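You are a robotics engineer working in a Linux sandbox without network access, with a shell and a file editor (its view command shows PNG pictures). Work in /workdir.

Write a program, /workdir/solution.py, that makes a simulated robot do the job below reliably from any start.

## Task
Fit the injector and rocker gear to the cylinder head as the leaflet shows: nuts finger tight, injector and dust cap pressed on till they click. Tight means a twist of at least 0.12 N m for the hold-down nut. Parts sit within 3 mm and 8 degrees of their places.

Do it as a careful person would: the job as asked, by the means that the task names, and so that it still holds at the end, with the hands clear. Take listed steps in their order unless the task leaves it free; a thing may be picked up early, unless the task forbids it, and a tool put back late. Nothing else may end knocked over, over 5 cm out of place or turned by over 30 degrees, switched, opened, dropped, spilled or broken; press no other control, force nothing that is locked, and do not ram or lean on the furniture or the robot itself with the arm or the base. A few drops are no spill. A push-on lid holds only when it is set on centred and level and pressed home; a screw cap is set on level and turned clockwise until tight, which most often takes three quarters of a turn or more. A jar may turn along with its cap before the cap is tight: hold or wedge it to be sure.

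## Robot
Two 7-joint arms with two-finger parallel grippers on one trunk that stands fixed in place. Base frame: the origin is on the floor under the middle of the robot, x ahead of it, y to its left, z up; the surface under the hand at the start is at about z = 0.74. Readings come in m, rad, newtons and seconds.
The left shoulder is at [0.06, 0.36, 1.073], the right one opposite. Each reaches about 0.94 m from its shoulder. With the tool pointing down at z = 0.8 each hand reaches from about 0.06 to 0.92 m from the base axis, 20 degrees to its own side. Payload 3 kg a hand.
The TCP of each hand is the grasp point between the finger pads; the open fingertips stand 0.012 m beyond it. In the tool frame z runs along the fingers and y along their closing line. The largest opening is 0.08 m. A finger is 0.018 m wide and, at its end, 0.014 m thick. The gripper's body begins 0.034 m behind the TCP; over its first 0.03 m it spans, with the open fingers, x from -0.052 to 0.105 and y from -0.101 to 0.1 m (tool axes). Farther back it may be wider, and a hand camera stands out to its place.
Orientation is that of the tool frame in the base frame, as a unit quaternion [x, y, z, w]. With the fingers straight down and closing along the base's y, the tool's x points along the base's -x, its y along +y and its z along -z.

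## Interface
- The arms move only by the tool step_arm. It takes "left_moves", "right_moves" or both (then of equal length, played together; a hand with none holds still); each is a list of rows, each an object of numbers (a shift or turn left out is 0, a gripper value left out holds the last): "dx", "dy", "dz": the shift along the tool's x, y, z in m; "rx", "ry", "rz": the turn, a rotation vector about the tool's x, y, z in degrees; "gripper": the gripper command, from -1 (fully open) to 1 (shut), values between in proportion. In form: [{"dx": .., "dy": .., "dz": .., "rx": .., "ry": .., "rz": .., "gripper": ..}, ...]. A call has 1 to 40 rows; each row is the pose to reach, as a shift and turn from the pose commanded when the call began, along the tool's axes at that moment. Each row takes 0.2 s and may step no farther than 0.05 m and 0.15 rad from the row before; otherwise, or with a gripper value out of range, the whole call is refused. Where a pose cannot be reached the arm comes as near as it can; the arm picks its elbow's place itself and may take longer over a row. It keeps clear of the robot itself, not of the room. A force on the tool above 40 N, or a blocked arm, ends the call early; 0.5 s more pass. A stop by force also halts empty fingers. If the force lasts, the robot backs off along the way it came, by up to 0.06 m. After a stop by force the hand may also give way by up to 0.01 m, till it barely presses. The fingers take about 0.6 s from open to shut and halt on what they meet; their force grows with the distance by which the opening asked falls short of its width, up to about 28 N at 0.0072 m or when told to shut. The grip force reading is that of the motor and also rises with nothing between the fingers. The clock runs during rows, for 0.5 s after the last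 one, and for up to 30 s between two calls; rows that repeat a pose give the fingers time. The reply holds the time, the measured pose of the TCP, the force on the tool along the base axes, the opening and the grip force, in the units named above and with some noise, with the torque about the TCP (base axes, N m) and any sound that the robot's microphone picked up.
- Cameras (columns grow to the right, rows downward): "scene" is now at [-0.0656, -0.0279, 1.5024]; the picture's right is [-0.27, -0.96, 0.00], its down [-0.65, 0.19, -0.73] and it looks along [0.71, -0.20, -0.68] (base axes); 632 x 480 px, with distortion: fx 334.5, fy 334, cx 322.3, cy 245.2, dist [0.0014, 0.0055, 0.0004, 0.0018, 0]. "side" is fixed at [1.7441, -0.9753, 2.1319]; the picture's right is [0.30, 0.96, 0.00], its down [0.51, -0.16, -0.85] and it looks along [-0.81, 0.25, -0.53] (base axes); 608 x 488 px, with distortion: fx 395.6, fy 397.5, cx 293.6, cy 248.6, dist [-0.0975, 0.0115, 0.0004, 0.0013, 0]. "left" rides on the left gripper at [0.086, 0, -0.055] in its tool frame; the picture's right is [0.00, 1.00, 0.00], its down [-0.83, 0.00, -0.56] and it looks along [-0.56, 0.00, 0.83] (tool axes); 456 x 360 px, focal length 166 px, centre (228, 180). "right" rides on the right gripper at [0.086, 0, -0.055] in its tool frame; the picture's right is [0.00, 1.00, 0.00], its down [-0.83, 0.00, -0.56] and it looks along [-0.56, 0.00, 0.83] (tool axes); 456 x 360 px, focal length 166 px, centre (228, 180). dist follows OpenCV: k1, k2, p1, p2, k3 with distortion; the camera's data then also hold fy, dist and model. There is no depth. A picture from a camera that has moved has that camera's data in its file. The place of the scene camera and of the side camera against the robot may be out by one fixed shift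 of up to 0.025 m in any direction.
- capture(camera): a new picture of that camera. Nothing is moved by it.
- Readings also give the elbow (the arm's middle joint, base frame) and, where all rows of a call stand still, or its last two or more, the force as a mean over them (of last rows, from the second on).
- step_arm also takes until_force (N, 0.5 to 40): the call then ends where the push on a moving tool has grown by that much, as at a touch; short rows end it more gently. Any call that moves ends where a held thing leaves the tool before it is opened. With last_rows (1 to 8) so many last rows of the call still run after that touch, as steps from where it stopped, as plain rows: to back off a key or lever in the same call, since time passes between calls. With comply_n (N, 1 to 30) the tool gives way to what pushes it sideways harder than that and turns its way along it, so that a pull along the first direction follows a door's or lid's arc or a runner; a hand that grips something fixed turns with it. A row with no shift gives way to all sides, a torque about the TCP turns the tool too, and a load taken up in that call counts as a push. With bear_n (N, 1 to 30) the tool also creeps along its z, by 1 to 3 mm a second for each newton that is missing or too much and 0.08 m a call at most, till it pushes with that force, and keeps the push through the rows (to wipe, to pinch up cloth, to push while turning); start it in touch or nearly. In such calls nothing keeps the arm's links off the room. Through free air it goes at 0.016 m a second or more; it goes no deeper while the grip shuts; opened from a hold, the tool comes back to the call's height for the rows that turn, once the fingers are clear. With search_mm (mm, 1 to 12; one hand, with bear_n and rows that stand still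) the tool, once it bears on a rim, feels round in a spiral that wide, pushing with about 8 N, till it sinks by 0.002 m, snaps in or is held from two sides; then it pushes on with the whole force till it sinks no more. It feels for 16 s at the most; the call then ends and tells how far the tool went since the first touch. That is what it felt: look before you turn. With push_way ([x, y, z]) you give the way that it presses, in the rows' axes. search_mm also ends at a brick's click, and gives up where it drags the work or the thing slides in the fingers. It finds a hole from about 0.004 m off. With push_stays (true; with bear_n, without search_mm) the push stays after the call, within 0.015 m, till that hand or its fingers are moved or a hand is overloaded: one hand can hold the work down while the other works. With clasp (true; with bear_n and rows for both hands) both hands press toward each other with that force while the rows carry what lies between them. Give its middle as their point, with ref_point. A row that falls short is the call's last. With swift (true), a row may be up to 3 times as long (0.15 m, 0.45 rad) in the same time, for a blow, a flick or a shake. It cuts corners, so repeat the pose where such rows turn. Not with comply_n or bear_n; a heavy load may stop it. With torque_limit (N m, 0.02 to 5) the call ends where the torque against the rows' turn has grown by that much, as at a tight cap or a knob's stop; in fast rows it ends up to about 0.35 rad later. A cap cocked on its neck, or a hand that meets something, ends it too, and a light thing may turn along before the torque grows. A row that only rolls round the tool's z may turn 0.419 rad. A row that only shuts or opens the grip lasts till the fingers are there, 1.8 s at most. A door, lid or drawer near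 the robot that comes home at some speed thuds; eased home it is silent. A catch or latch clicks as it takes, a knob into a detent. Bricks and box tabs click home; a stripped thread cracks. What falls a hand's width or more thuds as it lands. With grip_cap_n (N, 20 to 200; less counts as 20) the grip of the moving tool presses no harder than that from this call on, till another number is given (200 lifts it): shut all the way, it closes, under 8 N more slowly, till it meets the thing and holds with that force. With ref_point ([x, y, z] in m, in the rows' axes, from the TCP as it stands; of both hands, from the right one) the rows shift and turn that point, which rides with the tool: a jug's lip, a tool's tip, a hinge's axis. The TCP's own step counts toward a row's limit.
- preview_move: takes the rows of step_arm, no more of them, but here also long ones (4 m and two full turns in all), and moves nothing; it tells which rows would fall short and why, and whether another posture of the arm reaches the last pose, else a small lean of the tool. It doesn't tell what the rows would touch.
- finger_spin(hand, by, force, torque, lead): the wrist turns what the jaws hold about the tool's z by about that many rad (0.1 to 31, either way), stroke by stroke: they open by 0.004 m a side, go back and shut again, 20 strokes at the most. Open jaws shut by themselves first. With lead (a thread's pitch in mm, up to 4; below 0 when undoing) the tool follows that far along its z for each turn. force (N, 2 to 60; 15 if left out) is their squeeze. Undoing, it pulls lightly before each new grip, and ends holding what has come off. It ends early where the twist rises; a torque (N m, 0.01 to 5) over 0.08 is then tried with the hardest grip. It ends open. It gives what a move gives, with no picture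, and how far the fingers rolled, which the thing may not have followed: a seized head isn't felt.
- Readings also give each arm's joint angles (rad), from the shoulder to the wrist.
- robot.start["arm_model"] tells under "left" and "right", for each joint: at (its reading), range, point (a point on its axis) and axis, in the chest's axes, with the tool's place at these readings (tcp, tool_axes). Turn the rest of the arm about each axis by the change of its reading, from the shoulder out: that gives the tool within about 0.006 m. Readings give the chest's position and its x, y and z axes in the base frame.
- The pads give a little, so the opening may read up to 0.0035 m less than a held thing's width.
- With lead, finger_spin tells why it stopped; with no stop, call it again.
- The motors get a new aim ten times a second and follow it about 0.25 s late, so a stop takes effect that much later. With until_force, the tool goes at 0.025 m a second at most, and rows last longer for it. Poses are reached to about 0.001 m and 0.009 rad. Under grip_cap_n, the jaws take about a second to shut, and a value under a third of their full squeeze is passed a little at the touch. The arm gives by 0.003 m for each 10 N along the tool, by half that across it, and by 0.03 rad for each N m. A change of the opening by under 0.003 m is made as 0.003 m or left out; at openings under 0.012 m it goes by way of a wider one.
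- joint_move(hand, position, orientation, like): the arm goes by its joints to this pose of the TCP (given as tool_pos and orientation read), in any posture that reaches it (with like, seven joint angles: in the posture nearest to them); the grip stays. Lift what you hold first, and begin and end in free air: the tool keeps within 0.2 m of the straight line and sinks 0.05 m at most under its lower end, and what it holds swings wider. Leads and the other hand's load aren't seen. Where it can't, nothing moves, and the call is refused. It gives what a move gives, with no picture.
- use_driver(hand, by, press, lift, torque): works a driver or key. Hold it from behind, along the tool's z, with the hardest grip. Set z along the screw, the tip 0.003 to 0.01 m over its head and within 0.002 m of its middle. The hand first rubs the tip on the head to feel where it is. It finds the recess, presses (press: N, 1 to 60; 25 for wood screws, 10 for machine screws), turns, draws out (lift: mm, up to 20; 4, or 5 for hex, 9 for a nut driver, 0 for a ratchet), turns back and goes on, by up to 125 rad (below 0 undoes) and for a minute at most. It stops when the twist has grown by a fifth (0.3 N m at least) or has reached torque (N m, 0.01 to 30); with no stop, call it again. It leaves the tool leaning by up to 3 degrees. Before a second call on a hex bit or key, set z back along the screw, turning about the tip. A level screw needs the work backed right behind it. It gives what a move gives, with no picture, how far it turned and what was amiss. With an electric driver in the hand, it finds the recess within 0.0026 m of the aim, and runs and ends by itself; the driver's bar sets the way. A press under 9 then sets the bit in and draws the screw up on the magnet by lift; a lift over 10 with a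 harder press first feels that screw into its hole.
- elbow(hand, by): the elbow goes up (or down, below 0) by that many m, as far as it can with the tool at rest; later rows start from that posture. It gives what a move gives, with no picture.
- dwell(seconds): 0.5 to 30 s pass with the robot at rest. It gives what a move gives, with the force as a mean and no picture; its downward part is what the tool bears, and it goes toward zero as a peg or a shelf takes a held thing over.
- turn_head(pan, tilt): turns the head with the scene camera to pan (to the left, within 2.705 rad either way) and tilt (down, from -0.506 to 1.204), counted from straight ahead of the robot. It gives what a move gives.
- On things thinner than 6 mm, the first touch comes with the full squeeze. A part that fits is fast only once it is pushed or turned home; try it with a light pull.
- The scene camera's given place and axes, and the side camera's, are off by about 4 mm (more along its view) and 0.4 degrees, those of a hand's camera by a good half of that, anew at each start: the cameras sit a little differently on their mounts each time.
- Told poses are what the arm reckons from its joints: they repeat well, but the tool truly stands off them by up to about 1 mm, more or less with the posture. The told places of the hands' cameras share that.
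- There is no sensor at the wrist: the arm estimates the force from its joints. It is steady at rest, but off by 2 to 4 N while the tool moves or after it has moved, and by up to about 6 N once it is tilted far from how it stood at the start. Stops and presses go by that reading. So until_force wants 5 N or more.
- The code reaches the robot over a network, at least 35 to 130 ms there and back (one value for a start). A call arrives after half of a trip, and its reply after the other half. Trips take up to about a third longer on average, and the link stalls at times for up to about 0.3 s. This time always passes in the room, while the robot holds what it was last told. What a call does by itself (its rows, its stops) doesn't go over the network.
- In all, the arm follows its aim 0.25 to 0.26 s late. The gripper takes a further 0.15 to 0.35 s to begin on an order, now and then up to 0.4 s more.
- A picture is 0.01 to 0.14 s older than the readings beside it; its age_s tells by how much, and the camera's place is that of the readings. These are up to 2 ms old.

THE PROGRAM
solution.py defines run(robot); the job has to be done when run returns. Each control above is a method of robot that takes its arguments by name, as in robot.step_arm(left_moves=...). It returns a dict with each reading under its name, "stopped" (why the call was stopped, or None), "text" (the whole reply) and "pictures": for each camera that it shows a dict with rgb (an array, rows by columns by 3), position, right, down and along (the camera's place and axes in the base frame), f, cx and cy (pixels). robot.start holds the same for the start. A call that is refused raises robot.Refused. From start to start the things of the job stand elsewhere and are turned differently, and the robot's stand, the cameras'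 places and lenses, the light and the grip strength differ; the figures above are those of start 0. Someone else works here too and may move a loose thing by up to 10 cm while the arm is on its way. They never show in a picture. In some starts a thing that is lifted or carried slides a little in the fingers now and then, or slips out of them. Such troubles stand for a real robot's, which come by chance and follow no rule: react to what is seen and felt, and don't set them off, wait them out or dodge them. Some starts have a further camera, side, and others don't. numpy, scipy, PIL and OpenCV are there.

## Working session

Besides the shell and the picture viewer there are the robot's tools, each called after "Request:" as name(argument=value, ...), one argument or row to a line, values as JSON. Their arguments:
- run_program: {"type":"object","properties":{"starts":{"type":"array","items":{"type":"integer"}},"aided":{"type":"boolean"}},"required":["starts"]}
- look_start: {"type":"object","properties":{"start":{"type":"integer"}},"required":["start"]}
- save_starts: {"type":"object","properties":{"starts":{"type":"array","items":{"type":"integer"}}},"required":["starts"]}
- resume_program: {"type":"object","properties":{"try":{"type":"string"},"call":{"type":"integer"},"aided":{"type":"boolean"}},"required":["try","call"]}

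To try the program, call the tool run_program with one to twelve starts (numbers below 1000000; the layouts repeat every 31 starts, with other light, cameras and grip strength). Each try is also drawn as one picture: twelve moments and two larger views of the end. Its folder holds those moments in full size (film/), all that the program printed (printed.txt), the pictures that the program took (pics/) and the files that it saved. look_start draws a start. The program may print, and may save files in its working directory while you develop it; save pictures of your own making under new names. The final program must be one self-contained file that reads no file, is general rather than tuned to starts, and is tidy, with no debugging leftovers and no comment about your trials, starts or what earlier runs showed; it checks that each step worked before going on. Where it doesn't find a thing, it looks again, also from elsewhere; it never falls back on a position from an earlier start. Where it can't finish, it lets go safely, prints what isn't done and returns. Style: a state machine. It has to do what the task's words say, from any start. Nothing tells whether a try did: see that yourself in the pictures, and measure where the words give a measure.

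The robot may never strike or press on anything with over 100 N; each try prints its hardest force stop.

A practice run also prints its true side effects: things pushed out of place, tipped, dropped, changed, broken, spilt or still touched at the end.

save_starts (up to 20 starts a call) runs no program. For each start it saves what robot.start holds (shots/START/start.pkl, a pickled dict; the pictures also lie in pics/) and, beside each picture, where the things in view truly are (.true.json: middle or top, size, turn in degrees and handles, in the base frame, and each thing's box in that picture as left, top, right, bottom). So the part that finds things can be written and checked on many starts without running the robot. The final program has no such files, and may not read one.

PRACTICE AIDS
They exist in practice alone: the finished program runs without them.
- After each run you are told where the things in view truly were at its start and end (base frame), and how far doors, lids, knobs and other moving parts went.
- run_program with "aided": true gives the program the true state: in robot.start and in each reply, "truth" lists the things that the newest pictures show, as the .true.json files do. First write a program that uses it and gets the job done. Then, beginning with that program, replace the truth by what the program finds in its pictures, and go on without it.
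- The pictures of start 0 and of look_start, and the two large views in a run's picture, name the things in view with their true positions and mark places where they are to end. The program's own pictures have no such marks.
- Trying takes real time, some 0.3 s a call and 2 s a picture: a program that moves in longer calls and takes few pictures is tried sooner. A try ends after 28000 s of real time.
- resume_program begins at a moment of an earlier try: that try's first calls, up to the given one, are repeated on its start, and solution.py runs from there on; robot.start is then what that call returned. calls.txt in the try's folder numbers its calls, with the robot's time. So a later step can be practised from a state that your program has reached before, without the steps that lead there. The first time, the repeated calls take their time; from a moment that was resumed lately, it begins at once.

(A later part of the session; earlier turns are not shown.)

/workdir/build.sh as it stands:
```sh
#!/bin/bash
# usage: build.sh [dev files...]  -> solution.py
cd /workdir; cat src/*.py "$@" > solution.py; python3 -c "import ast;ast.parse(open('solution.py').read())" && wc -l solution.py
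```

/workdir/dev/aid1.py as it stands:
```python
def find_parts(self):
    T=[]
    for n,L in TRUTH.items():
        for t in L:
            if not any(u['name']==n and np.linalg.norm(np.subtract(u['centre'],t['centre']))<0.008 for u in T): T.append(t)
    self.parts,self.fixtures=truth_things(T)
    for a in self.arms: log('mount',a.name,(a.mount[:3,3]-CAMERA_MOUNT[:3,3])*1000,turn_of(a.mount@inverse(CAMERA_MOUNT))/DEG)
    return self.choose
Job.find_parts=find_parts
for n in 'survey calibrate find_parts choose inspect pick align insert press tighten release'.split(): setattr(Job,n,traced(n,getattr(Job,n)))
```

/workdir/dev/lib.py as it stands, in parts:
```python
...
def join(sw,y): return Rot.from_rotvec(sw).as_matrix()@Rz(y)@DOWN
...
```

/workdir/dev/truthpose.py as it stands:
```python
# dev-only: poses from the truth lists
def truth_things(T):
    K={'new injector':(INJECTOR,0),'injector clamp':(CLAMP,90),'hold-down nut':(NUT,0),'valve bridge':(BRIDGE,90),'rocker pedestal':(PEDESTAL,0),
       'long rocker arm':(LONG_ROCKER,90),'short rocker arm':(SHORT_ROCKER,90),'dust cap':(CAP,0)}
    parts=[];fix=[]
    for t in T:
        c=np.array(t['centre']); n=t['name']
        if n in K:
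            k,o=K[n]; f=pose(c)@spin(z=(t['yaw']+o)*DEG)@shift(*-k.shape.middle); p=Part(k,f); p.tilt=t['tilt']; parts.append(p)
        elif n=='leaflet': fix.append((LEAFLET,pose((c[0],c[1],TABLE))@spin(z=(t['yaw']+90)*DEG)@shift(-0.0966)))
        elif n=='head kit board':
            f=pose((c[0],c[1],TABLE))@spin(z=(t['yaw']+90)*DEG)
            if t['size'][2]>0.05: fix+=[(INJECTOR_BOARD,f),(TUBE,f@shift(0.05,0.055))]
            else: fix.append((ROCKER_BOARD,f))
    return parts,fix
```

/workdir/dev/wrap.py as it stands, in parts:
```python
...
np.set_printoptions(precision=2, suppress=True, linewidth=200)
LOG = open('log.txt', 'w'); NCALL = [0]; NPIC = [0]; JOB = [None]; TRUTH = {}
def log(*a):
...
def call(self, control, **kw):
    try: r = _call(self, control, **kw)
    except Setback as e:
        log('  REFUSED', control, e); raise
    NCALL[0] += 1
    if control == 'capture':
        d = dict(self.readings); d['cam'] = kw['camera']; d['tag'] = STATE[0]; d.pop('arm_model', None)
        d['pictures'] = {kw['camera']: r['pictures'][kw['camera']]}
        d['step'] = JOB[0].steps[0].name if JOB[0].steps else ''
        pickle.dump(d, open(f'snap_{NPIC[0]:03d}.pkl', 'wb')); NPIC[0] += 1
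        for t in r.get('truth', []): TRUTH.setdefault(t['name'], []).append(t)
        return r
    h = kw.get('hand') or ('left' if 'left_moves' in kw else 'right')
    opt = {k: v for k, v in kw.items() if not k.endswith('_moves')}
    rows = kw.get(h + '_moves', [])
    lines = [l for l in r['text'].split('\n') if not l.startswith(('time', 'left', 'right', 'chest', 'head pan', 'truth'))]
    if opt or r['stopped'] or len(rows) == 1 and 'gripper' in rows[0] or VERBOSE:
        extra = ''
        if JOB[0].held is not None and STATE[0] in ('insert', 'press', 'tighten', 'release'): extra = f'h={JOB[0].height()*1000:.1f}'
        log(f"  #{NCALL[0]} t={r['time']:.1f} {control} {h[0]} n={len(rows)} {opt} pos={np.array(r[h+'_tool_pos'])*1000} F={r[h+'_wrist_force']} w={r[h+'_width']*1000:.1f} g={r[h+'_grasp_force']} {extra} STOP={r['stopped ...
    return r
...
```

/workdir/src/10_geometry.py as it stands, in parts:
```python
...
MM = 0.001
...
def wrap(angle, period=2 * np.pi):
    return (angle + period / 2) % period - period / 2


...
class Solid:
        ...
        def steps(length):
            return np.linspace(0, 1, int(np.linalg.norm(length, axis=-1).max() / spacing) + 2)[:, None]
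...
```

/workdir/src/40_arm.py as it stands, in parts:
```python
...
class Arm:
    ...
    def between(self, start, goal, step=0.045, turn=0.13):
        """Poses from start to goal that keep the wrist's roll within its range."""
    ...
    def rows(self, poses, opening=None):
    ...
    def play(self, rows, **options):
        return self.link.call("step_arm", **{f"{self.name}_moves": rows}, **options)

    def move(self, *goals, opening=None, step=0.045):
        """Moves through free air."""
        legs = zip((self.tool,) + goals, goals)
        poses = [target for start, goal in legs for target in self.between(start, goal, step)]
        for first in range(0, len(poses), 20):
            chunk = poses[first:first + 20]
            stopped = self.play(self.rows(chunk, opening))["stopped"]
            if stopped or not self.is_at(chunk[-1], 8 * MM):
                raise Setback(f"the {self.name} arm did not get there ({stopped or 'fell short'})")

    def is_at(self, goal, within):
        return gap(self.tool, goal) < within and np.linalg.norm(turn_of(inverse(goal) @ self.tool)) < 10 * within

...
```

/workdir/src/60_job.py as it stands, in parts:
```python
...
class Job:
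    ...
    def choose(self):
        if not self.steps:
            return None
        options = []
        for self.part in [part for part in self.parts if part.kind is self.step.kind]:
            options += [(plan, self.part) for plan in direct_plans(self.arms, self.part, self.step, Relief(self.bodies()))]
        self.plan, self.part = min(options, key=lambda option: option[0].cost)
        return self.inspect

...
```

View /workdir/view/a.png

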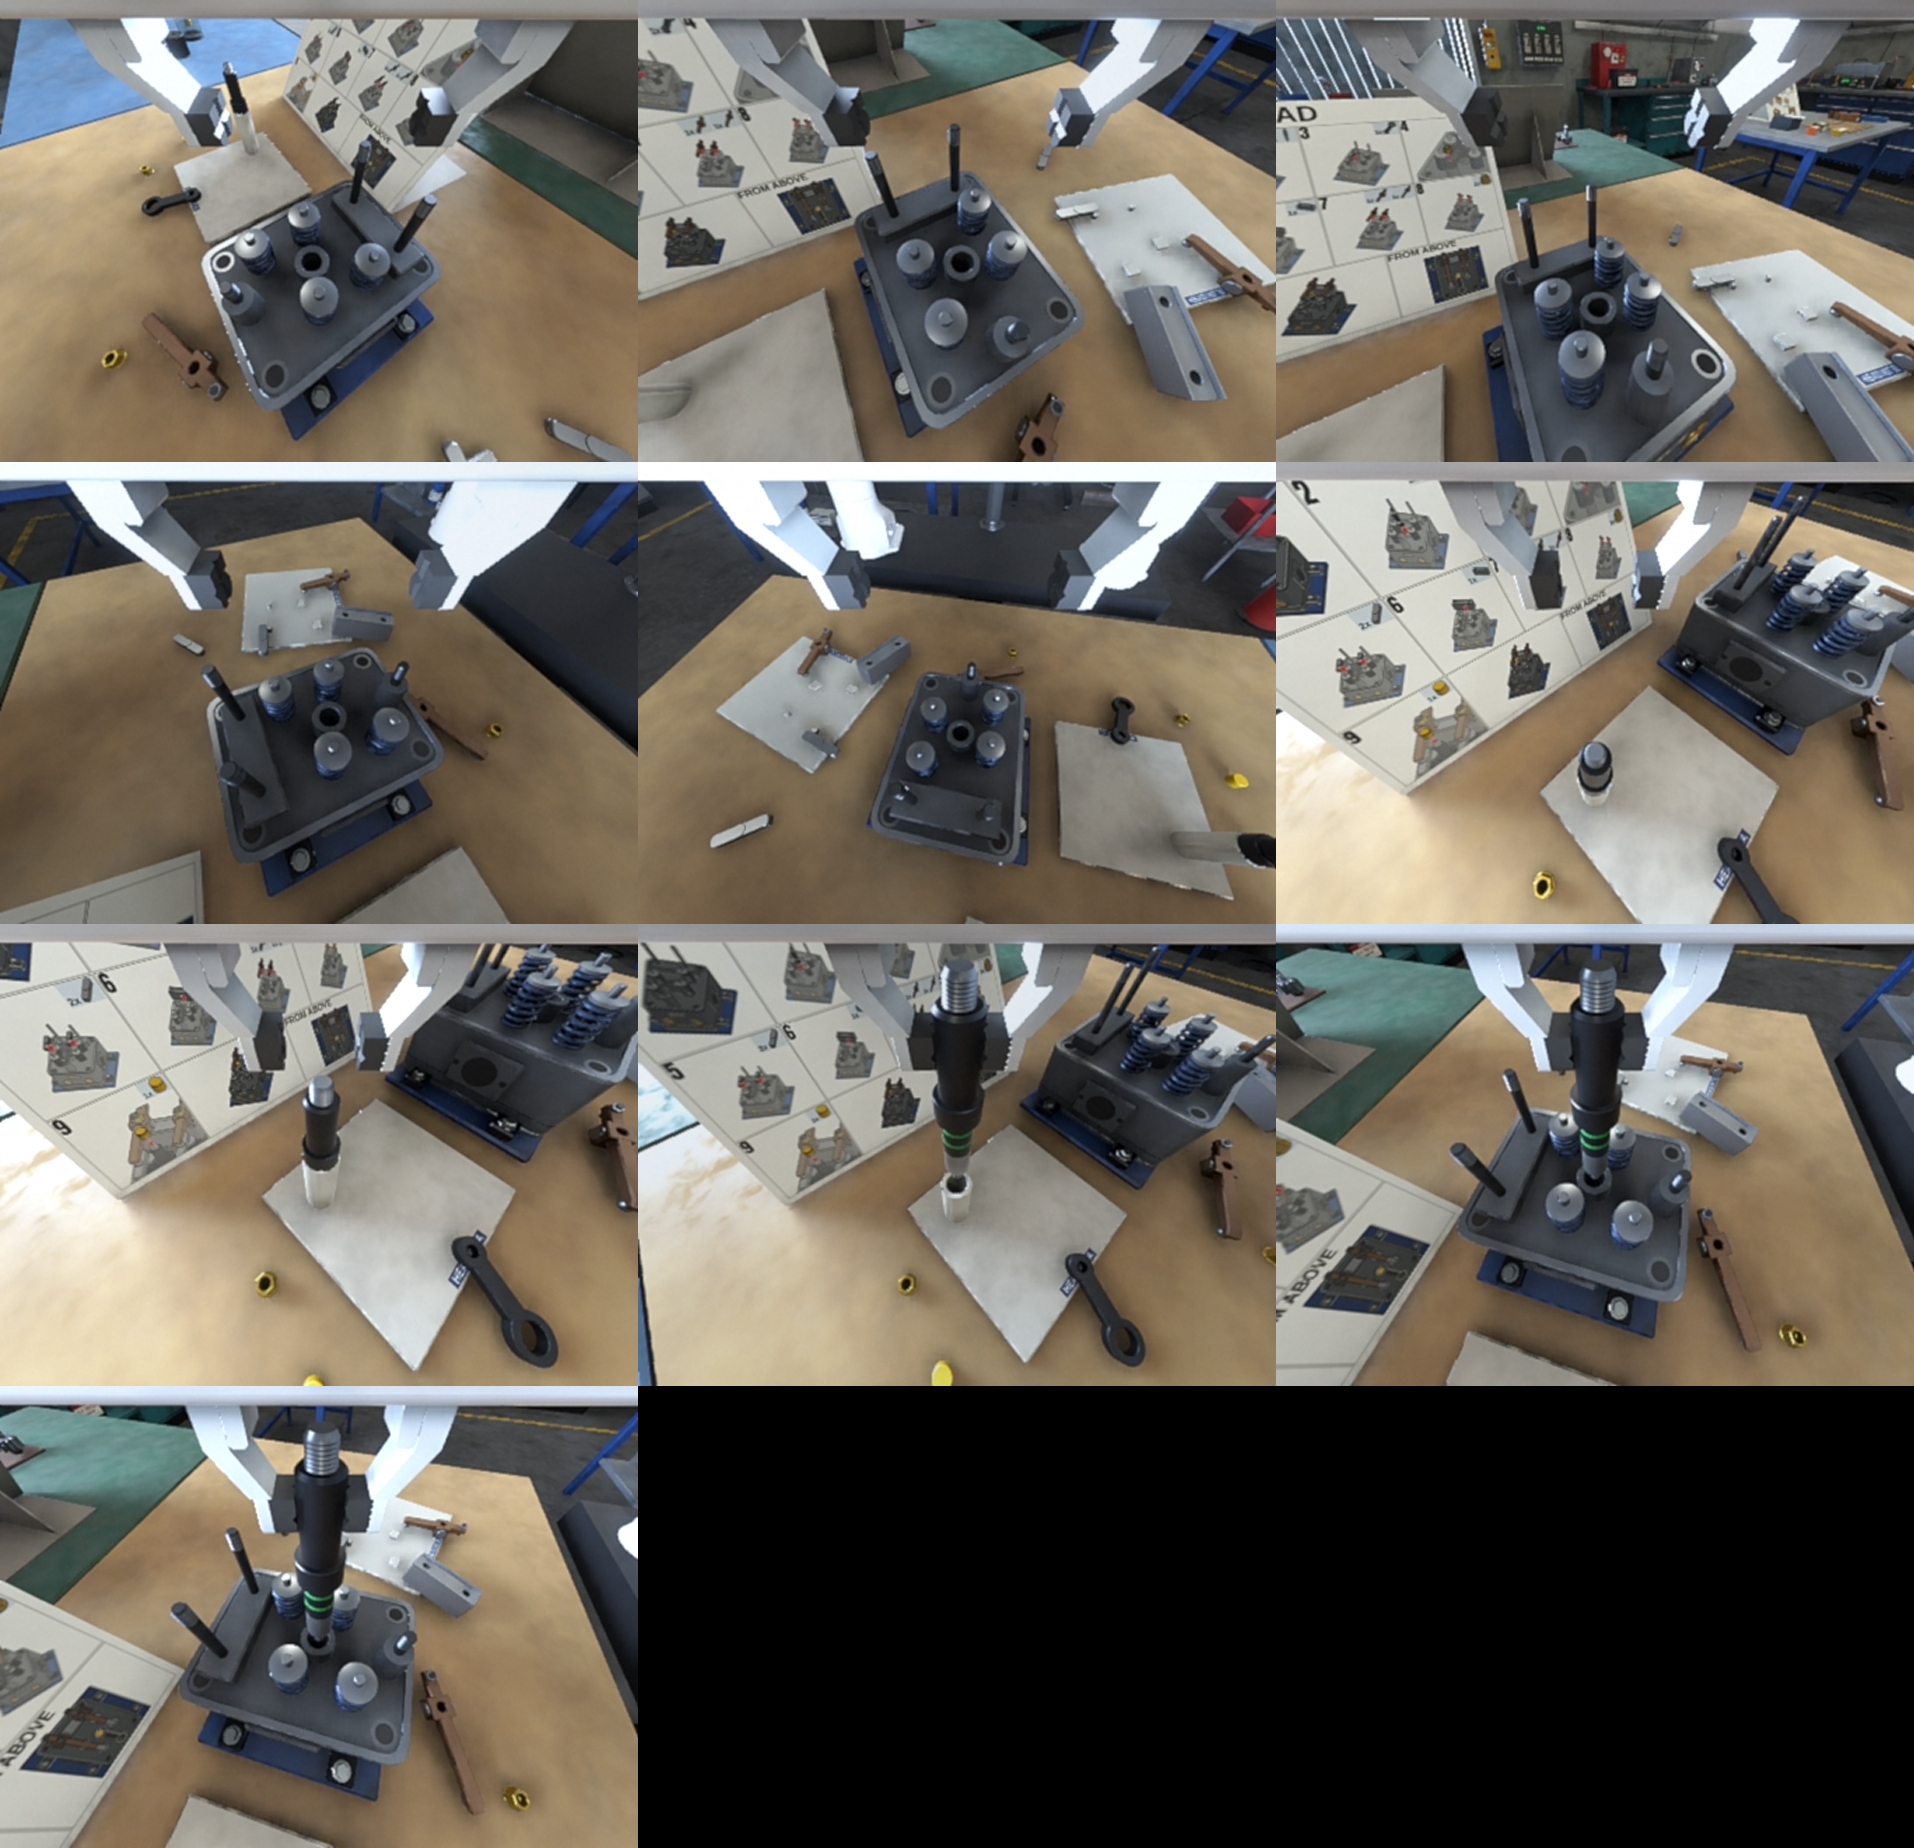

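```bash
cd /workdir && python3 - <<'EOF'
s=open('dev/wrap.py').read()
s=s.replace("""    if opt or r['stopped'] or""","""    last = rows[-1] if rows else {}
    print(f"#{NCALL[0]} t={r['time']:.1f} {STATE[0]} {control} {h[0]} n={len(rows)} last={[round(last.get(k,0)*(1000 if k[0]=='d' else 1),1) for k in ('dx','dy','dz','rx','ry','rz','gripper')]} pos={np.array(r[h+'_tool_pos'])*1000} F={r[h+'_wrist_force']} T={r[h+'_ft_torque']} w={r[h+'_width']*1000:.1f} q={r[h+'_joint angles']} {' | '.join(lines)}", file=ALL, flush=True)
    if opt or r['stopped'] or""")
s=s.replace("LOG = open('log.txt', 'w');","LOG = open('log.txt', 'w'); ALL = open('all.txt', 'w');")
s=s.replace("""STOP={r['stopped']} {' | '.join(lines)[:400]}")""","""{' | '.join(lines).replace('the force on the tool changed by as much as was asked; the commanded pose now lies on the row'+chr(39)+'s line, as far along as the tool got','touch')[:400]}")""")
open('dev/wrap.py','w').write(s)
s=open('src/40_arm.py').read()
s=s.replace('''            stopped = self.play(self.rows(chunk, opening))["stopped"]
''','''            stopped = self.play(self.rows(chunk, opening))["stopped"]
            if not stopped and not self.is_at(chunk[-1], 3 * MM):
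                stopped = self.play(self.rows(self.between(self.tool, chunk[-1], step)[:20]))["stopped"]
''')
open('src/40_arm.py','w').write(s)
s=open('src/60_job.py').read()
s=s.replace('''        self.plan, self.part = min(options''','''        if not options:
            self.part = None
            self.steps.pop(0)
            return self.choose
        self.plan, self.part = min(options''')
open('src/60_job.py','w').write(s)
EOF
./build.sh dev/wrap.py dev/truthpose.py dev/aid1.py
```

```text
1186 solution.py
```

Request:
run_program(
  starts=[10,22],
  aided=true,
)

```text
start 10: the program ran to its end; ended at 797 s after 340 calls; force stops 0; side effects: none; picture: runs/010_start10/film.png
truly, at the start (base frame, m): injector clamp middle [0.765, 0.218, 0.751], turned 77.0 degrees; valve bridge middle [0.525, -0.176, 0.753], turned 85.0 degrees; long rocker arm middle [0.758, -0.126, 0.755], turned -93.0 degrees; valve bridge middle [0.666, -0.205, 0.755], turned 78.0 degrees; short rocker arm middle [0.862, -0.3, 0.755], turned 59.0 degrees; rocker pedestal middle [0.376, -0.246, 0.761], turned 136.0 degrees; new injector middle [0.69, 0.295, 0.831], turned -90.0 degrees; dust cap middle [0.639, 0.141, 0.755], turned -45.0 degrees; hold-down nut middle [0.654, 0.257, 0.754], turned -78.0 degrees; hold-down nut middle [0.493, 0.164, 0.747], turned 52.0 degrees; hold-down nut middle [0.604, 0.236, 0.754], turned -175.0 degrees; head kit board middle [0.64, 0.24, 0.788], turned -90.0 degrees; leaflet middle [0.94, 0.302, 0.873], turned -88.0 degrees
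truly, at the end (base frame, m): injector clamp middle [0.609, -0.01, 0.888], turned -90.0 degrees; valve bridge middle [0.653, -0.044, 0.9], turned -90.0 degrees; long rocker arm middle [0.692, -0.013, 0.909], turned 66.0 degrees; valve bridge middle [0.628, 0.025, 0.9], turned 90.0 degrees; short rocker arm middle [0.701, -0.044, 0.931], turned -90.0 degrees; rocker pedestal middle [0.716, -0.011, 0.883], turned 90.0 degrees; new injector middle [0.64, -0.01, 0.859], turned -120.0 degrees; dust cap middle [0.64, -0.01, 0.934], turned -19.0 degrees; hold-down nut middle [0.654, 0.257, 0.754], turned -78.0 degrees; hold-down nut middle [0.574, -0.01, 0.9], turned 74.0 degrees; hold-down nut middle [0.716, 0.024, 0.932], turned 32.0 degrees; head kit board middle [0.64, 0.24, 0.788], turned -90.0 degrees; head kit board middle [0.64, -0.27, 0.749], turned -89.0 degrees

start 22: the program crashed; ended at 352 s after 161 calls; force stops 0; side effects: none; picture: runs/010_start22/film.png
truly, at the start (base frame, m): injector clamp middle [0.602, 0.32, 0.754], turned -169.0 degrees; valve bridge middle [0.817, -0.157, 0.747], turned 92.0 degrees; long rocker arm middle [0.667, -0.25, 0.763], turned -90.0 degrees; valve bridge middle [0.482, -0.417, 0.747], turned 176.0 degrees; short rocker arm middle [0.449, -0.186, 0.755], turned -125.0 degrees; rocker pedestal middle [0.766, -0.39, 0.767], turned 38.0 degrees; new injector middle [0.693, 0.284, 0.831], turned -88.0 degrees; dust cap middle [0.502, 0.077, 0.748], turned -12.0 degrees; hold-down nut middle [0.493, 0.235, 0.747], turned 169.0 degrees; hold-down nut middle [0.81, -0.051, 0.747], turned 68.0 degrees; hold-down nut middle [0.66, 0.119, 0.75], turned -178.0 degrees; head kit board middle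 [0.645, 0.228, 0.788], turned -88.0 degrees; leaflet middle [0.921, 0.249, 0.873], turned -87.0 degrees
truly, at the end (base frame, m): injector clamp middle [0.613, -0.074, 0.887], turned -62.0 degrees; valve bridge middle [0.817, -0.157, 0.747], turned 92.0 degrees; long rocker arm middle [0.667, -0.25, 0.763], turned -90.0 degrees; valve bridge middle [0.628, -0.026, 0.9], turned 89.0 degrees; short rocker arm middle [0.449, -0.186, 0.755], turned -125.0 degrees; rocker pedestal middle [0.766, -0.39, 0.767], turned 38.0 degrees; new injector middle [0.64, -0.06, 0.859], turned -103.0 degrees; dust cap middle [0.502, 0.077, 0.748], turned -12.0 degrees; hold-down nut middle [0.574, -0.06, 0.9], turned 148.0 degrees; hold-down nut middle [0.81, -0.051, 0.747], turned 68.0 degrees; hold-down nut middle [0.66, 0.119, 0.75], turned -178.0 degrees; head kit board middle [0.645, -0.325, 0.749], turned -90.0 degrees; leaflet middle [0.921, 0.249, 0.873], turned -87.0 degrees; head kit board middle [0.645, 0.228, 0.788], turned -88.0 degrees
Traceback (most recent call last):
  File "solution.py", line 1104, in run
    Job(robot).run()
    ~~~~~~~~~~~~~~^^
  File "solution.py", line 933, in run
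    state = state()
  File "solution.py", line 1157, in g
    try: return f(self, *a)
                ~^^^^^^^^^^
  File "solution.py", line 1012, in inspect
    self.travel(arm, near @ shift(-0.05, 0, -0.05), self.plan.opening)
    ~~~~~~~~~~~^^^^^^^^^^^^^^^^^^^^^^^^^^^^^^^^^^^^^^^^^^^^^^^^^^^^^^^
  File "solution.py", line 958, in travel
    arm.move(*route(arm, goal, Relief(bodies), max(opening or 0, arm.opening), load), opening=opening)
    ~~~~~~~~^^^^^^^^^^^^^^^^^^^^^^^^^^^^^^^^^^^^^^^^^^^^^^^^^^^^^^^^^^^^^^^^^^^^^^^^^^^^^^^^^^^^^^^^^^
  File "solution.py", line 760, in move
    raise Setback(f"the {self.name} arm did not get there ({stopped or 'fell short'})")
<run_path>.Setback: the right arm did not get there (fell short)
```

```bash
cd /workdir && sed -n '/== choose/,$p' runs/010_start10/log.txt | grep -v -e '== choose' -e '== inspect' -e 'fit nut v\[.*,' | sed -e 's/step_arm //' -e 's/stopped in row/row/'| cut -c1-330
```

```text
  fit injector v[20, 21] moved [-0.3 -0.5 -1.3][-0.6 -0.1 -0.9] sup 0.59 at [689.9 293.6 750.7][ -0.4  -0.6 -90.9]
  fit injector v[20, 21] moved [-0.5  1.3  0.8][-0.  -0.   0.1] sup 0.55 at [689.5 294.9 751.5][ -0.   -0.  -90.8]
== pick [injector] #48 t=80 pic 22 plan left cost 0.0 pitch 0
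  #52 t=84.9 l n=10 {'until_force': 10} pos=[689.7 295.3 884.5] F=[0.3, 1.8, 1.5] w=31.4 g=0.0  
  #56 t=88.3 l n=1 {} pos=[689.6 294.7 884.6] F=[0.3, 1.8, -0.2] w=19.1 g=32.7  
  fit injector v[22] moved [-0.4 -0.5 -0. ][-0.  -0.  -0.1] sup 0.45 at [689.6 293.7 850.8][ -0.6  -0.2 -45.7]
== align [injector] #58 t=90 pic 23
  fit injector v[23] moved [-0.1  0.2 -0. ][-0.4  0.   0.1] sup 0.54 at [641.8 -11.9 871.5][  0.1  -0.4 -75.1]
  fit head v[23] moved [-0.1  0.2 -0.7][-0.  0.  0.] sup 0.63 at [640.  -10.6 741. ][-0.2 -0.1  0. ]
  fit injector v[24] moved [ 0. -0.  0.][-0.1  0.  -0. ] sup 0.52 at [639.2 -11.3 866.8][ -0.6  -0.3 -75.1]
  fit head v[24] moved [ 0.1 -0.1 -0.2][-0.  0.  0.] sup 0.64 at [640.2 -10.9 741.5][-0.2 -0.1 -0. ]
== insert [injector] #67 t=98 pic 25 held [ -0.2   0.9 133. ][  0.3 180.   -0.5]
  #68 t=103.2 l n=19 {'until_force': 8} pos=[640.  -10.3 914.1] F=[1.5, 1.8, -0.3] w=19.1 g=33.0 h=1.6 row 19 (left hand): touch
== press [injector] #68 t=103 pic 25
  #69 t=106.8 l n=15 {'bear_n': 30} pos=[640.  -10.1 912.5] F=[-8.1, 9.7, 26.4] w=19.1 g=32.8 h=0.0 heard: snap
== release [injector] #69 t=107 pic 25
  #70 t=108.9 l n=1 {} pos=[640.  -10.  912.6] F=[1.9, 2.0, 1.3] w=25.1 g=0.0 h=0.1 
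  fit clamp v[26, 27] moved [ 0.6 -0.2 -0.8][ 1.   5.4 -0.5] sup 0.61 at [735.3 225.1 747.4][  8.1  -0.5 166.3]
== pick [clamp] #77 t=116 pic 28 plan left cost 1.5 pitch 0
  #81 t=120.2 l n=5 {'until_force': 10} pos=[770.7 216.5 759.9] F=[0.4, 1.9, -0.3] w=28.1 g=0.0  
  #85 t=124.1 l n=1 {} pos=[769.7 217.  758.8] F=[0.5, 0.3, -0.6] w=16.8 g=33.1  
  fit clamp v[28] moved [-0.5  0.4 -0.1][ 0.6 -0.3  0.5] sup 0.59 at [735.4 226.1 777.1][  7.8   0.6 165.7]
== align [clamp] #87 t=125 pic 29
  fit clamp v[29] moved [ 0.2  0.3 -0.2][ 0.1  0.1 -0.5] sup 0.49 at [640.8  -9.7 945.6][-0.3 -0.2  0.2]
  fit head v[29] moved [ 0.2  0.3 -0.4][ 0.  -0.  -0.1] sup 0.60 at [640.4 -10.5 741.3][-0.2 -0.1 -0.1]
  fit clamp v[30] moved [ 0.1  0.1 -0.1][ 0.2 -0.1 -0.1] sup 0.48 at [640.5  -9.9 941.6][ 0.3  0.5 -0.2]
  fit head v[30] moved [-0.2  0.2 -1. ][ 0.  0. -0.] sup 0.59 at [639.8 -10.6 740.6][-0.2 -0.1 -0. ]
== insert [clamp] #95 t=136 pic 31 held [34.8 -0.2 14.5][-179.     0.5   -0.2]
  #96 t=139.0 l n=12 {'until_force': 8} pos=[605.  -10.3 900.4] F=[-1.3, 0.5, 2.1] w=16.8 g=33.2 h=4.9 row 12 (left hand): touch
== release [clamp] #96 t=139 pic 31
  #97 t=140.2 l n=1 {} pos=[605.2 -10.  901. ] F=[-0.7, 2.1, 2.4] w=21.8 g=0.4 h=5.5 
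== pick [clamp nut] #103 t=148 pic 34 plan left cost 0.6 pitch 0
  #107 t=153.0 l n=5 {'until_force': 10} pos=[492.7 163.9 754.5] F=[-0.8, 0.7, 1.2] w=26.7 g=0.0  
  #111 t=156.6 l n=1 {} pos=[492.7 163.5 755.4] F=[-0.3, 1.3, 1.3] w=14.5 g=33.6  
  fit nut v[34] moved [0.3 0.9 0.1][ 0.1 -1.3 -1.2] sup 0.47 at [493.  164.4 769.1][ -0.9  -0.9 -38.5]
== align [clamp nut] #113 t=158 pic 35
  fit nut v[35] moved [-0.5 -0.1 -0.1][-0.2 -0.2 -1. ] sup 0.65 at [574.  -10.4 918.2][-0.2 -0.5  1.1]
  fit head v[35] moved [-0.5  0.4  0.3][ 0. -0.  0.] sup 0.53 at [639.7 -10.3 742. ][-0.2 -0.2  0. ]
  fit nut v[36] moved [ 0.1  0.  -0. ][-0.2  0.   0.4] sup 0.74 at [573.1  -9.6 913.1][-0.   0.  -0.4]
  fit head v[36] moved [-0.4  0.3  0. ][ 0. -0. -0.] sup 0.54 at [639.9 -10.4 741.7][-0.2 -0.2 -0.1]
== insert [clamp nut] #122 t=165 pic 37 held [-0.5  0.2 15.5][  2.8 178.5   0.4]
  #123 t=166.8 l n=5 {'until_force': 8} pos=[573.7 -10.3 918.4] F=[-1.6, 1.5, 2.0] w=14.5 g=32.5 h=8.9 row 4 (left hand): touch
== tighten [clamp nut] #123 t=167 pic 37
  #124 t=229.8 finger_spin l n=0 {'hand': 'left', 'by': 31, 'force': 15, 'torque': 0.2, 'lead': 1.5} pos=[573.9 -10.4 914. ] F=[-1.5, 0.4, -0.4] w=24.8 g=0.0 h=4.5 fingers rolled: 20.071 | strokes: 7
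  #125 t=289.3 finger_spin l n=0 {'hand': 'left', 'by': 31, 'force': 15, 'torque': 0.2, 'lead': 1.5} pos=[574.  -10.4 911.3] F=[-1.6, 0.9, -1.1] w=24.8 g=0.1 h=1.8 fingers rolled: 15.708 | strokes: 6
  #126 t=313.0 finger_spin l n=0 {'hand': 'left', 'by': 31, 'force': 15, 'torque': 0.2, 'lead': 1.5} pos=[573.7 -10.6 910.8] F=[-2.9, 2.1, 0.3] w=24.8 g=0.0 h=1.3 fingers rolled: 1.937 | strokes: 3 | stopped: the twist at the wrist rose to the torque asked for
== release [clamp nut] #126 t=313 pic 37
  #127 t=314.3 l n=1 {} pos=[573.8 -10.6 910.8] F=[-3.0, 2.1, 0.3] w=20.8 g=0.1 h=1.3 
  fit bridge v[38, 39] moved [ 0.1 -0.3  0. ][-0.4 -0.1  0.1] sup 0.52 at [ 666.2 -205.4  747.9][ -0.2   0.6 168.1]
  fit bridge v[38, 39] moved [-0.1  0.1  0. ][-0. -0.  0.] sup 0.52 at [ 666.1 -205.3  747.9][ -0.    0.  168.2]
== pick [left bridge] #135 t=328 pic 40 plan right cost 2.3 pitch 0
  #139 t=332.1 r n=5 {'until_force': 10} pos=[ 649.5 -202.   762.4] F=[1.1, -0.1, 1.0] w=27.4 g=0.0  
  #143 t=335.9 r n=1 {} pos=[ 648.3 -202.   762.3] F=[-0.1, 1.7, 0.6] w=14.9 g=33.2  
  fit bridge v[40] moved [-0.8 -0.9  0. ][-0.  -0.4 -0.2] sup 0.53 at [ 666.5 -205.7  777.2][ -0.5   0.2 168.2]
== align [left bridge] #145 t=337 pic 41
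  fit bridge v[41] moved [-0.4 -0.2 -0. ][-0.2 -0.3 -0.7] sup 0.55 at [628.3  23.5 905.4][   0.9   -0.1 -179.2]
  fit head v[41] moved [-0.1 -0.2 -0.3][-0.   0.  -0.1] sup 0.57 at [640.3 -10.7 741.5][-0.1 -0.1 -0. ]
  fit bridge v[42] moved [ 0.1 -0.2  0.1][-0.2 -0.  -0.4] sup 0.54 at [627.1  23.2 901.1][   0.2    0.2 -179.9]
  fit head v[42] moved [-0.3  0.2  0. ][-0.  0. -0.] sup 0.56 at [640.2 -10.3 741.9][-0.1 -0.1  0. ]
== insert [left bridge] #154 t=346 pic 43 held [-19.6   0.2  14.7][179.7  -2.1   1.2]
  #155 t=346.7 r n=3 {'until_force': 8} pos=[609.6  24.6 907.2] F=[0.7, -0.4, 4.6] w=14.9 g=32.8 h=-0.5 
== release [left bridge] #155 t=347 pic 43
  #156 t=348.3 r n=1 {} pos=[609.5  24.6 907.2] F=[0.3, 0.3, 1.2] w=20.8 g=0.0 h=-0.5 
  fit bridge v[44, 45] moved [ 0.5  0.3 -1.2][ 0.9 -9.8  0.6] sup 0.55 at [ 526.7 -175.6  744.7][-15.   -2.1 175. ]
== pick [right bridge] #162 t=354 pic 46 plan right cost 2.2 pitch -12
  #166 t=359.5 r n=6 {'until_force': 10} pos=[ 511.5 -175.2  757.8] F=[0.0, 0.2, 0.2] w=26.7 g=0.1  
  #170 t=363.1 r n=1 {} pos=[ 512.  -175.3  757.3] F=[0.0, 0.0, 0.8] w=14.9 g=32.4  
  fit bridge v[46] moved [-1.4 -0.1 -0. ][ 0.2 -0.6 -0.8] sup 0.49 at [ 527.8 -176.3  775.2][-15.9  -1.1 175. ]
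== align [right bridge] #172 t=364 pic 47
  fit bridge v[47] moved [ 0.4 -0.3  0. ][-0.1 -0.3  0. ] sup 0.36 at [652.  -43.3 906.4][-0.5  0.2  0.1]
  fit head v[47] moved [ 0.3 -0.2  0.7][-0.  -0.   0.1] sup 0.48 at [640.9 -10.6 742.5][-0.1 -0.2  0.1]
  fit bridge v[48] moved [-0.7 -0.3 -0.1][ 0.2  0.1 -0.3] sup 0.25 at [652.2 -43.6 902.5][-0.3 -0.4  0.4]
  fit head v[48] moved [0.3 0.2 0.1][0.  0.  0.1] sup 0.45 at [640.6 -10.2 741.9][-0.1 -0.1  0.2]
== insert [right bridge] #182 t=378 pic 49 held [-10.   -0.3  16.6][-178.7    1.4   17.5]
  #183 t=379.3 r n=3 {'until_force': 8} pos=[664.9 -44.1 906.8] F=[-1.6, 0.7, 1.4] w=14.9 g=33.1 h=-0.6 row 3 (right hand): touch
== release [right bridge] #183 t=379 pic 49
  #184 t=380.8 r n=1 {} pos=[664.9 -44.1 906.7] F=[-1.3, 0.6, 1.1] w=20.8 g=0.1 h=-0.7 
  fit pedestal v[50, 51] moved [ 0.4  0.3 -2.1][ 0.2 -0.4 -0.5] sup 0.54 at [ 376.6 -245.6  737.4][ -0.3  -0.4 135.5]
  fit pedestal v[50, 51] moved [-0.2 -0.2  0.1][ 0.  0. -0.] sup 0.54 at [ 376.4 -245.8  737.5][  0.   -0.  135.5]
== pick [pedestal] #193 t=398 pic 52 plan left cost 1.8 pitch 0
  #197 t=402.9 l n=6 {'until_force': 10} pos=[ 376.4 -245.8  779.6] F=[-0.6, 2.3, 1.2] w=44.6 g=0.0  
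  #201 t=407.0 l n=1 {} pos=[ 376.3 -245.9  779.5] F=[-2.7, -0.2, 1.5] w=33.0 g=33.0  
  fit pedestal v[52] moved [-0.7  0.7  0.5][ 1.  -0.9 -0.6] sup 0.40 at [ 377.4 -245.7  766.9][ -1.4  -0.3 -43.9]
== align [pedestal] #203 t=408 pic 53
  fit pedestal v[53] moved [ 0.6  0.4 -0.6][0.6 0.6 0.3] sup 0.42 at [715.6 -10.9 949.2][ -0.4   0.6 -90.4]
  fit head v[53] moved [ 0.3  0.1 -0.1][-0.  0.  0.] sup 0.61 at [640.3 -10.8 741.5][-0.2 -0.1  0. ]
  fit pedestal v[54] moved [ 0.2  0.  -0.4][0.3 0.2 0.2] sup 0.45 at [715.7  -9.9 943.9][ -0.4   0.2 -90.6]
  fit head v[54] moved [ 0.2 -0.2 -0.1][-0.  0. -0.] sup 0.58 at [640.3 -11.1 741.5][-0.2 -0.1 -0. ]
== insert [pedestal] #212 t=418 pic 55 held [ 0.  -0.1 41.5][  0.4 179.9   3.5]
  #213 t=421.5 l n=16 {'until_force': 8} pos=[715.1 -10.  908.1] F=[1.1, -1.0, -1.1] w=33.0 g=33.1 h=6.5 
== release [pedestal] #213 t=422 pic 55
  #214 t=423.4 l n=1 {} pos=[715.2 -10.  908.5] F=[-2.2, 0.7, 0.6] w=38.9 g=0.0 h=6.9 
  fit long rocker v[56, 57] moved [ 0.4 -0.4  1.6][-4.5  0.3  0.7] sup 0.17 at [ 784.9 -128.6  741.6][-4.5  0.1 -2.3]
== pick [long rocker] #221 t=437 pic 58 plan right cost 1.7 pitch 0
  #225 t=441.6 r n=7 {'until_force': 10} pos=[ 784.9 -126.7  759.4] F=[0.6, 0.4, 1.8] w=44.9 g=0.1  
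  #229 t=445.7 r n=1 {} pos=[ 785.2 -129.   759.6] F=[-1.8, -3.1, 1.6] w=12.5 g=33.5  
  fit long rocker v[58] moved [ 0.  -0.6  0.1][-0.2  0.4  0.4] sup 0.14 at [ 784.5 -128.8  771.4][-4.3  0.7 -3.1]
== align [long rocker] #231 t=447 pic 59
  fit long rocker v[59] moved [-0.1 -0.7 -0.1][-0.3  0.9  0.7] sup 0.15 at [716.5  22.3 949.1][ 0.4  1.1 -0.7]
  fit head v[59] moved [ 0.1 -0.1 -0.2][-0. -0. -0.] sup 0.65 at [640.6 -10.5 741.6][-0.1 -0.2  0. ]
  fit long rocker v[60] moved [-0.  -0.3  0.1][-0.5  0.6  0.4] sup 0.17 at [716.6  23.  944. ][ 0.5  0.4 -0.2]
  fit head v[60] moved [ 0.2 -0.  -0.5][-0. -0. -0.] sup 0.69 at [640.7 -10.4 741.3][-0.1 -0.2  0. ]
== insert [long rocker] #240 t=455 pic 61 held [ 0.3 -1.4 18. ][   2.6 -177.8    2. ]
  #241 t=456.5 r n=10 {'until_force': 8} pos=[716.3  26.6 955.5] F=[0.4, 0.6, -1.3] w=12.5 g=33.3 h=37.5 row 4 (right hand): touch
  #242 t=473.7 r n=3 {'bear_n': 10, 'search_mm': 3} pos=[715.7  23.3 955.4] F=[1.7, 3.2, 6.8] w=12.5 g=32.9 h=37.4 the right tool went since the first touch: [0.0001, -0.0032, 0.0001]
  #243 t=474.9 r n=8 {'until_force': 8} pos=[715.6  23.5 955.4] F=[1.1, 2.1, -0.5] w=12.5 g=33.3 h=37.4 row 3 (right hand): touch
== release [long rocker] #243 t=475 pic 61
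  #244 t=476.1 r n=1 {} pos=[715.8  23.  955.5] F=[0.9, -0.1, 0.7] w=38.6 g=0.6 h=37.5 
  fit short rocker v[62, 63] moved [ 0.3 -0.3 -0.8][ 0.7  0.6 -0. ] sup 0.49 at [ 849.7 -292.6  739.4][  1.   -0.7 149. ]
  fit short rocker v[62, 63] moved [ 0.2 -0.1  0.2][0.  0.  0.1] sup 0.49 at [ 849.9 -292.8  739.6][  0.   0. 149.]
== pick [short rocker] #251 t=485 pic 64 plan right cost 2.0 pitch 12
  #255 t=490.2 r n=8 {'until_force': 10} pos=[ 848.2 -291.6  758. ] F=[0.3, -0.5, 0.9] w=44.6 g=0.0  
  #259 t=494.3 r n=1 {} pos=[ 848.1 -292.5  757.7] F=[0.3, -0.5, 2.1] w=33.0 g=33.1  
  fit short rocker v[64] moved [-0.2  0.2 -0.2][ 0.1 -0.4 -0.3] sup 0.64 at [ 849.3 -292.4  769.7][  0.8  -0.2 149.2]
== align [short rocker] #261 t=496 pic 65
  fit short rocker v[65] moved [ 0.   0.1 -0.3][-0.2  0.2 -0. ] sup 0.60 at [716.5 -44.6 949.5][-0.   0.   0.2]
  fit head v[65] moved [ 0.2 -0.2 -0.3][0. 0. 0.] sup 0.66 at [640.6 -10.5 741.6][-0.1 -0.1  0.1]
  fit short rocker v[66] moved [ 0.   0.  -0.1][-0.1  0.2 -0. ] sup 0.61 at [716.4 -44.3 944.3][0.  0.1 0.2]
  fit head v[66] moved [ 0.1  0.1 -0.2][0.  0.  0.1] sup 0.66 at [640.6 -10.3 741.6][-0.1 -0.1  0.1]
== insert [short rocker] #271 t=508 pic 67 held [-1.9  0.2 17.2][  0.8 168.1  -0.7]
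  #272 t=509.8 r n=10 {'until_force': 8} pos=[718.3 -44.  935.8] F=[2.0, 0.5, 0.6] w=33.0 g=32.8 h=18.3 row 8 (right hand): touch
== release [short rocker] #272 t=510 pic 67
  #273 t=511.0 r n=1 {} pos=[717.3 -43.9 934.6] F=[1.4, 0.2, 0.4] w=38.9 g=0.0 h=17.1 
== pick [left rocker nut] #284 t=529 pic 72 plan left cost 0.8 pitch 0
  #288 t=533.6 l n=5 {'until_force': 10} pos=[603.7 235.8 762.3] F=[-1.6, 2.7, 1.1] w=27.1 g=0.0  
  #292 t=537.3 l n=1 {} pos=[603.7 236.5 762.6] F=[-1.1, 2.8, 3.0] w=14.5 g=33.1  
  fit nut v[72] moved [-0.1  0.4  0. ][ 0.  -0.8 -0.6] sup 0.34 at [603.9 235.8 777.1][ -0.4  -0.4 -25.4]
== align [left rocker nut] #294 t=538 pic 73
  fit nut v[73] moved [-0.2  0.  -0. ][-0.  -3.5  0.1] sup 0.42 at [715.9  23.4 947.9][ -1.8  -3.6 -60.3]
  fit head v[73] moved [ 0.4  0.4 -0.3][-0.1  0.   0.1] sup 0.47 at [640.5 -10.7 741.4][-0.3 -0.1  0. ]
  fit nut v[74] moved [-0.1  0.1  0. ][-0.  -1.4 -0.9] sup 0.44 at [716.2  24.  943.3][ -0.5  -1.6 -59.5]
  fit head v[74] moved [ 0.2  0.7 -0.2][-0.  0.  0.] sup 0.47 at [640.3 -10.3 741.5][-0.3 -0.1  0. ]
== insert [left rocker nut] #303 t=548 pic 75 held [-1.3  0.3 15.4][  2.  174.1   0.3]
  #304 t=549.3 l n=5 {'until_force': 8} pos=[715.6  24.2 955. ] F=[-1.9, 1.3, 1.3] w=14.5 g=32.9 h=16.1 row 3 (left hand): touch
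== tighten [left rocker nut] #304 t=549 pic 75
  #305 t=640.3 finger_spin l n=0 {'hand': 'left', 'by': 31, 'force': 15, 'torque': 0.2, 'lead': 1.5} pos=[716.1  22.4 953.1] F=[-0.7, 1.4, 1.8] w=24.1 g=0.2 h=14.3 fingers rolled: 18.658 | strokes: 9
  #306 t=714.6 finger_spin l n=0 {'hand': 'left', 'by': 31, 'force': 15, 'torque': 0.2, 'lead': 1.5} pos=[716.1  22.5 950.5] F=[-1.7, 2.3, 1.6] w=24.1 g=0.0 h=11.7 fingers rolled: 10.21 | strokes: 8
  #307 t=758.2 finger_spin l n=0 {'hand': 'left', 'by': 31, 'force': 15, 'torque': 0.2, 'lead': 1.5} pos=[716.3  22.2 952.8] F=[-2.4, 0.2, 0.4] w=0.0 g=25.5 h=14.2 fingers rolled: 3.718 | strokes: 4 | stopped: the grip shut on nothing
== release [left rocker nut] #307 t=758 pic 75
  #308 t=759.4 l n=1 {} pos=[716.3  22.3 952.8] F=[-2.6, 0.4, 0.1] w=21.1 g=0.1 h=14.2 
  fit dust cap v[76, 77] moved [ 0.  -0.4 -0.5][-1.6  3.   1.1] sup 0.69 at [638.6 140.4 747. ][ -2.7   2.2 -43.9]
== pick [dust cap] #315 t=769 pic 78 plan left cost 0.9 pitch 0
  #319 t=774.4 l n=5 {'until_force': 10} pos=[639.2 140.3 762. ] F=[-2.2, -1.3, 3.0] w=29.7 g=0.0  
  #323 t=778.0 l n=1 {} pos=[639.1 141.7 762.6] F=[-1.1, 0.1, 0.7] w=16.8 g=33.5  
  fit dust cap v[78] moved [-1.5 -0.1 -0.2][-0.1 -0.2  0. ] sup 0.63 at [637.9 138.6 777.3][ 0.2  3.8 75.9]
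== align [dust cap] #325 t=779 pic 79
  fit dust cap v[79] moved [0.1 0.4 0.1][-0.1  2.5 -0.1] sup 0.52 at [639.8  -9.  945.7][  2.   -1.5 104.5]
  fit head v[79] moved [ 0.2  0.4 -0.3][-0.  0.  0.] sup 0.57 at [640.4 -10.5 741.4][-0.3 -0.1  0. ]
  fit dust cap v[80] moved [-0. -0.  0.][-0.1  0.1  0. ] sup 0.59 at [639.7 -10.3 942.2][ -0.2   0.2 104.7]
  fit head v[80] moved [ 0.2  0.1 -0.3][-0.  0.  0.] sup 0.56 at [640.2 -10.9 741.3][-0.3 -0.1 -0. ]
== insert [dust cap] #334 t=788 pic 81 held [-1.8  0.9 15.8][179.4   0.6  -3.8]
  #335 t=789.6 l n=4 {'until_force': 8} pos=[639.5  -8.8 940.6] F=[2.9, -3.2, 0.6] w=16.8 g=32.5 h=-0.4 heard: snap | row 4 (left hand): touch
== press [dust cap] #335 t=790 pic 81
  #336 t=793.2 l n=15 {'bear_n': 30} pos=[639.8  -9.4 938.3] F=[-7.8, 3.6, 28.3] w=17.2 g=33.4 h=-2.7 
== release [dust cap] #336 t=793 pic 81
  #337 t=795.2 l n=1 {} pos=[639.8  -9.3 938.3] F=[-2.4, 0.2, 1.6] w=23.8 g=0.1 h=-2.7 
```

```bash
cd /workdir && tail -3 runs/010_start22/all.txt | cut -c1-600; grep -A2 '== release \[inj' runs/010_start22/log.txt | head -1;  grep ' release ' runs/010_start22/all.txt | head -3| cut -c1-200; grep -A4 '== tighten' runs/010_start22/log.txt | cut -c1-500
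```

```text
#158 t=347.5 release step_arm r n=3 last=[-0.0, -0.0, -50.0, 0.0, -0.0, 0.0, 0] pos=[610.1 -26.1 957.6] F=[-0.4, 1.2, -3.8] T=[-0.04, 0.04, -0.05] w=20.8 q=[0.649, 0.408, -0.117, 1.812, 0.063, 0.93, 0.518] 
#160 t=350.6 inspect step_arm r n=12 last=[-241.4, -126.7, 127.8, 0.1, -0.3, -2.8, 0.3] pos=[ 837.9 -151.   844.8] F=[-0.3, -1.1, -3.5] T=[0.16, -0.29, -0.06] w=26.7 q=[0.297, 1.325, -0.11, 0.506, 0.106, 1.319, 0.206] 
#161 t=351.6 inspect step_arm r n=1 last=[-11.0, -5.2, 16.6, -0.3, -0.3, 0.1, 0] pos=[ 838.7 -151.8  842.2] F=[-0.3, 0.6, -2.9] T=[-0.21, -0.05, 0.0] w=26.7 q=[0.291, 1.344, -0.108, 0.476, 0.105, 1.326, 0.206] 
== release [injector] #69 t=104 pic 25
#70 t=106.2 release step_arm l n=1 last=[0.0, 0.0, 0.0, 0.0, 0.0, 0.0, 0.4] pos=[639.5 -59.6 913.6] F=[-1.2, -0.5, 0.0] T=[0.0, -0.1, 0.12] w=24.8 q=[0.239, 0.747, 0.503, 1.475, -0.396, 1.018, -0.487]
#71 t=107.4 release step_arm l n=3 last=[0.0, 0.0, -50.0, -0.0, -0.0, 0.0, 0] pos=[639.4 -59.4 947. ] F=[0.2, 0.4, -0.8] T=[-0.04, 0.0, 0.04] w=24.8 q=[0.239, 0.71, 0.515, 1.443, -0.374, 1.094, -0.501
#72 t=108.2 release step_arm l n=1 last=[0.0, -0.2, -16.6, -0.4, -0.5, -0.2, 0] pos=[639.1 -60.5 963.3] F=[-0.1, -0.5, -1.0] T=[0.09, -0.12, 0.03] w=24.8 q=[0.234, 0.684, 0.522, 1.447, -0.367, 1.1, -0
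== tighten [clamp nut] #124 t=157 pic 37
  #125 t=219.2 finger_spin l n=0 {'hand': 'left', 'by': 31, 'force': 15, 'torque': 0.2, 'lead': 1.5} pos=[574.1 -61.4 916.9] F=[-0.8, 0.8, 0.2] w=24.5 g=0.0 h=6.7 fingers rolled: 19.024 | strokes: 7
  #126 t=279.0 finger_spin l n=0 {'hand': 'left', 'by': 31, 'force': 15, 'torque': 0.2, 'lead': 1.5} pos=[573.5 -61.1 915.9] F=[-1.7, -1.0, -0.9] w=24.5 g=0.0 h=5.7 fingers rolled: 15.708 | strokes: 6
  #127 t=310.7 finger_spin l n=0 {'hand': 'left', 'by': 31, 'force': 15, 'torque': 0.2, 'lead': 1.5} pos=[573.5 -61.1 916.2] F=[-0.5, 1.1, -1.0] w=23.6 g=0.0 h=6.0 fingers rolled: 2.356 | strokes: 4 | stopped: the twist at the wrist rose to the torque asked for
== release [clamp nut] #127 t=311 pic 37
```

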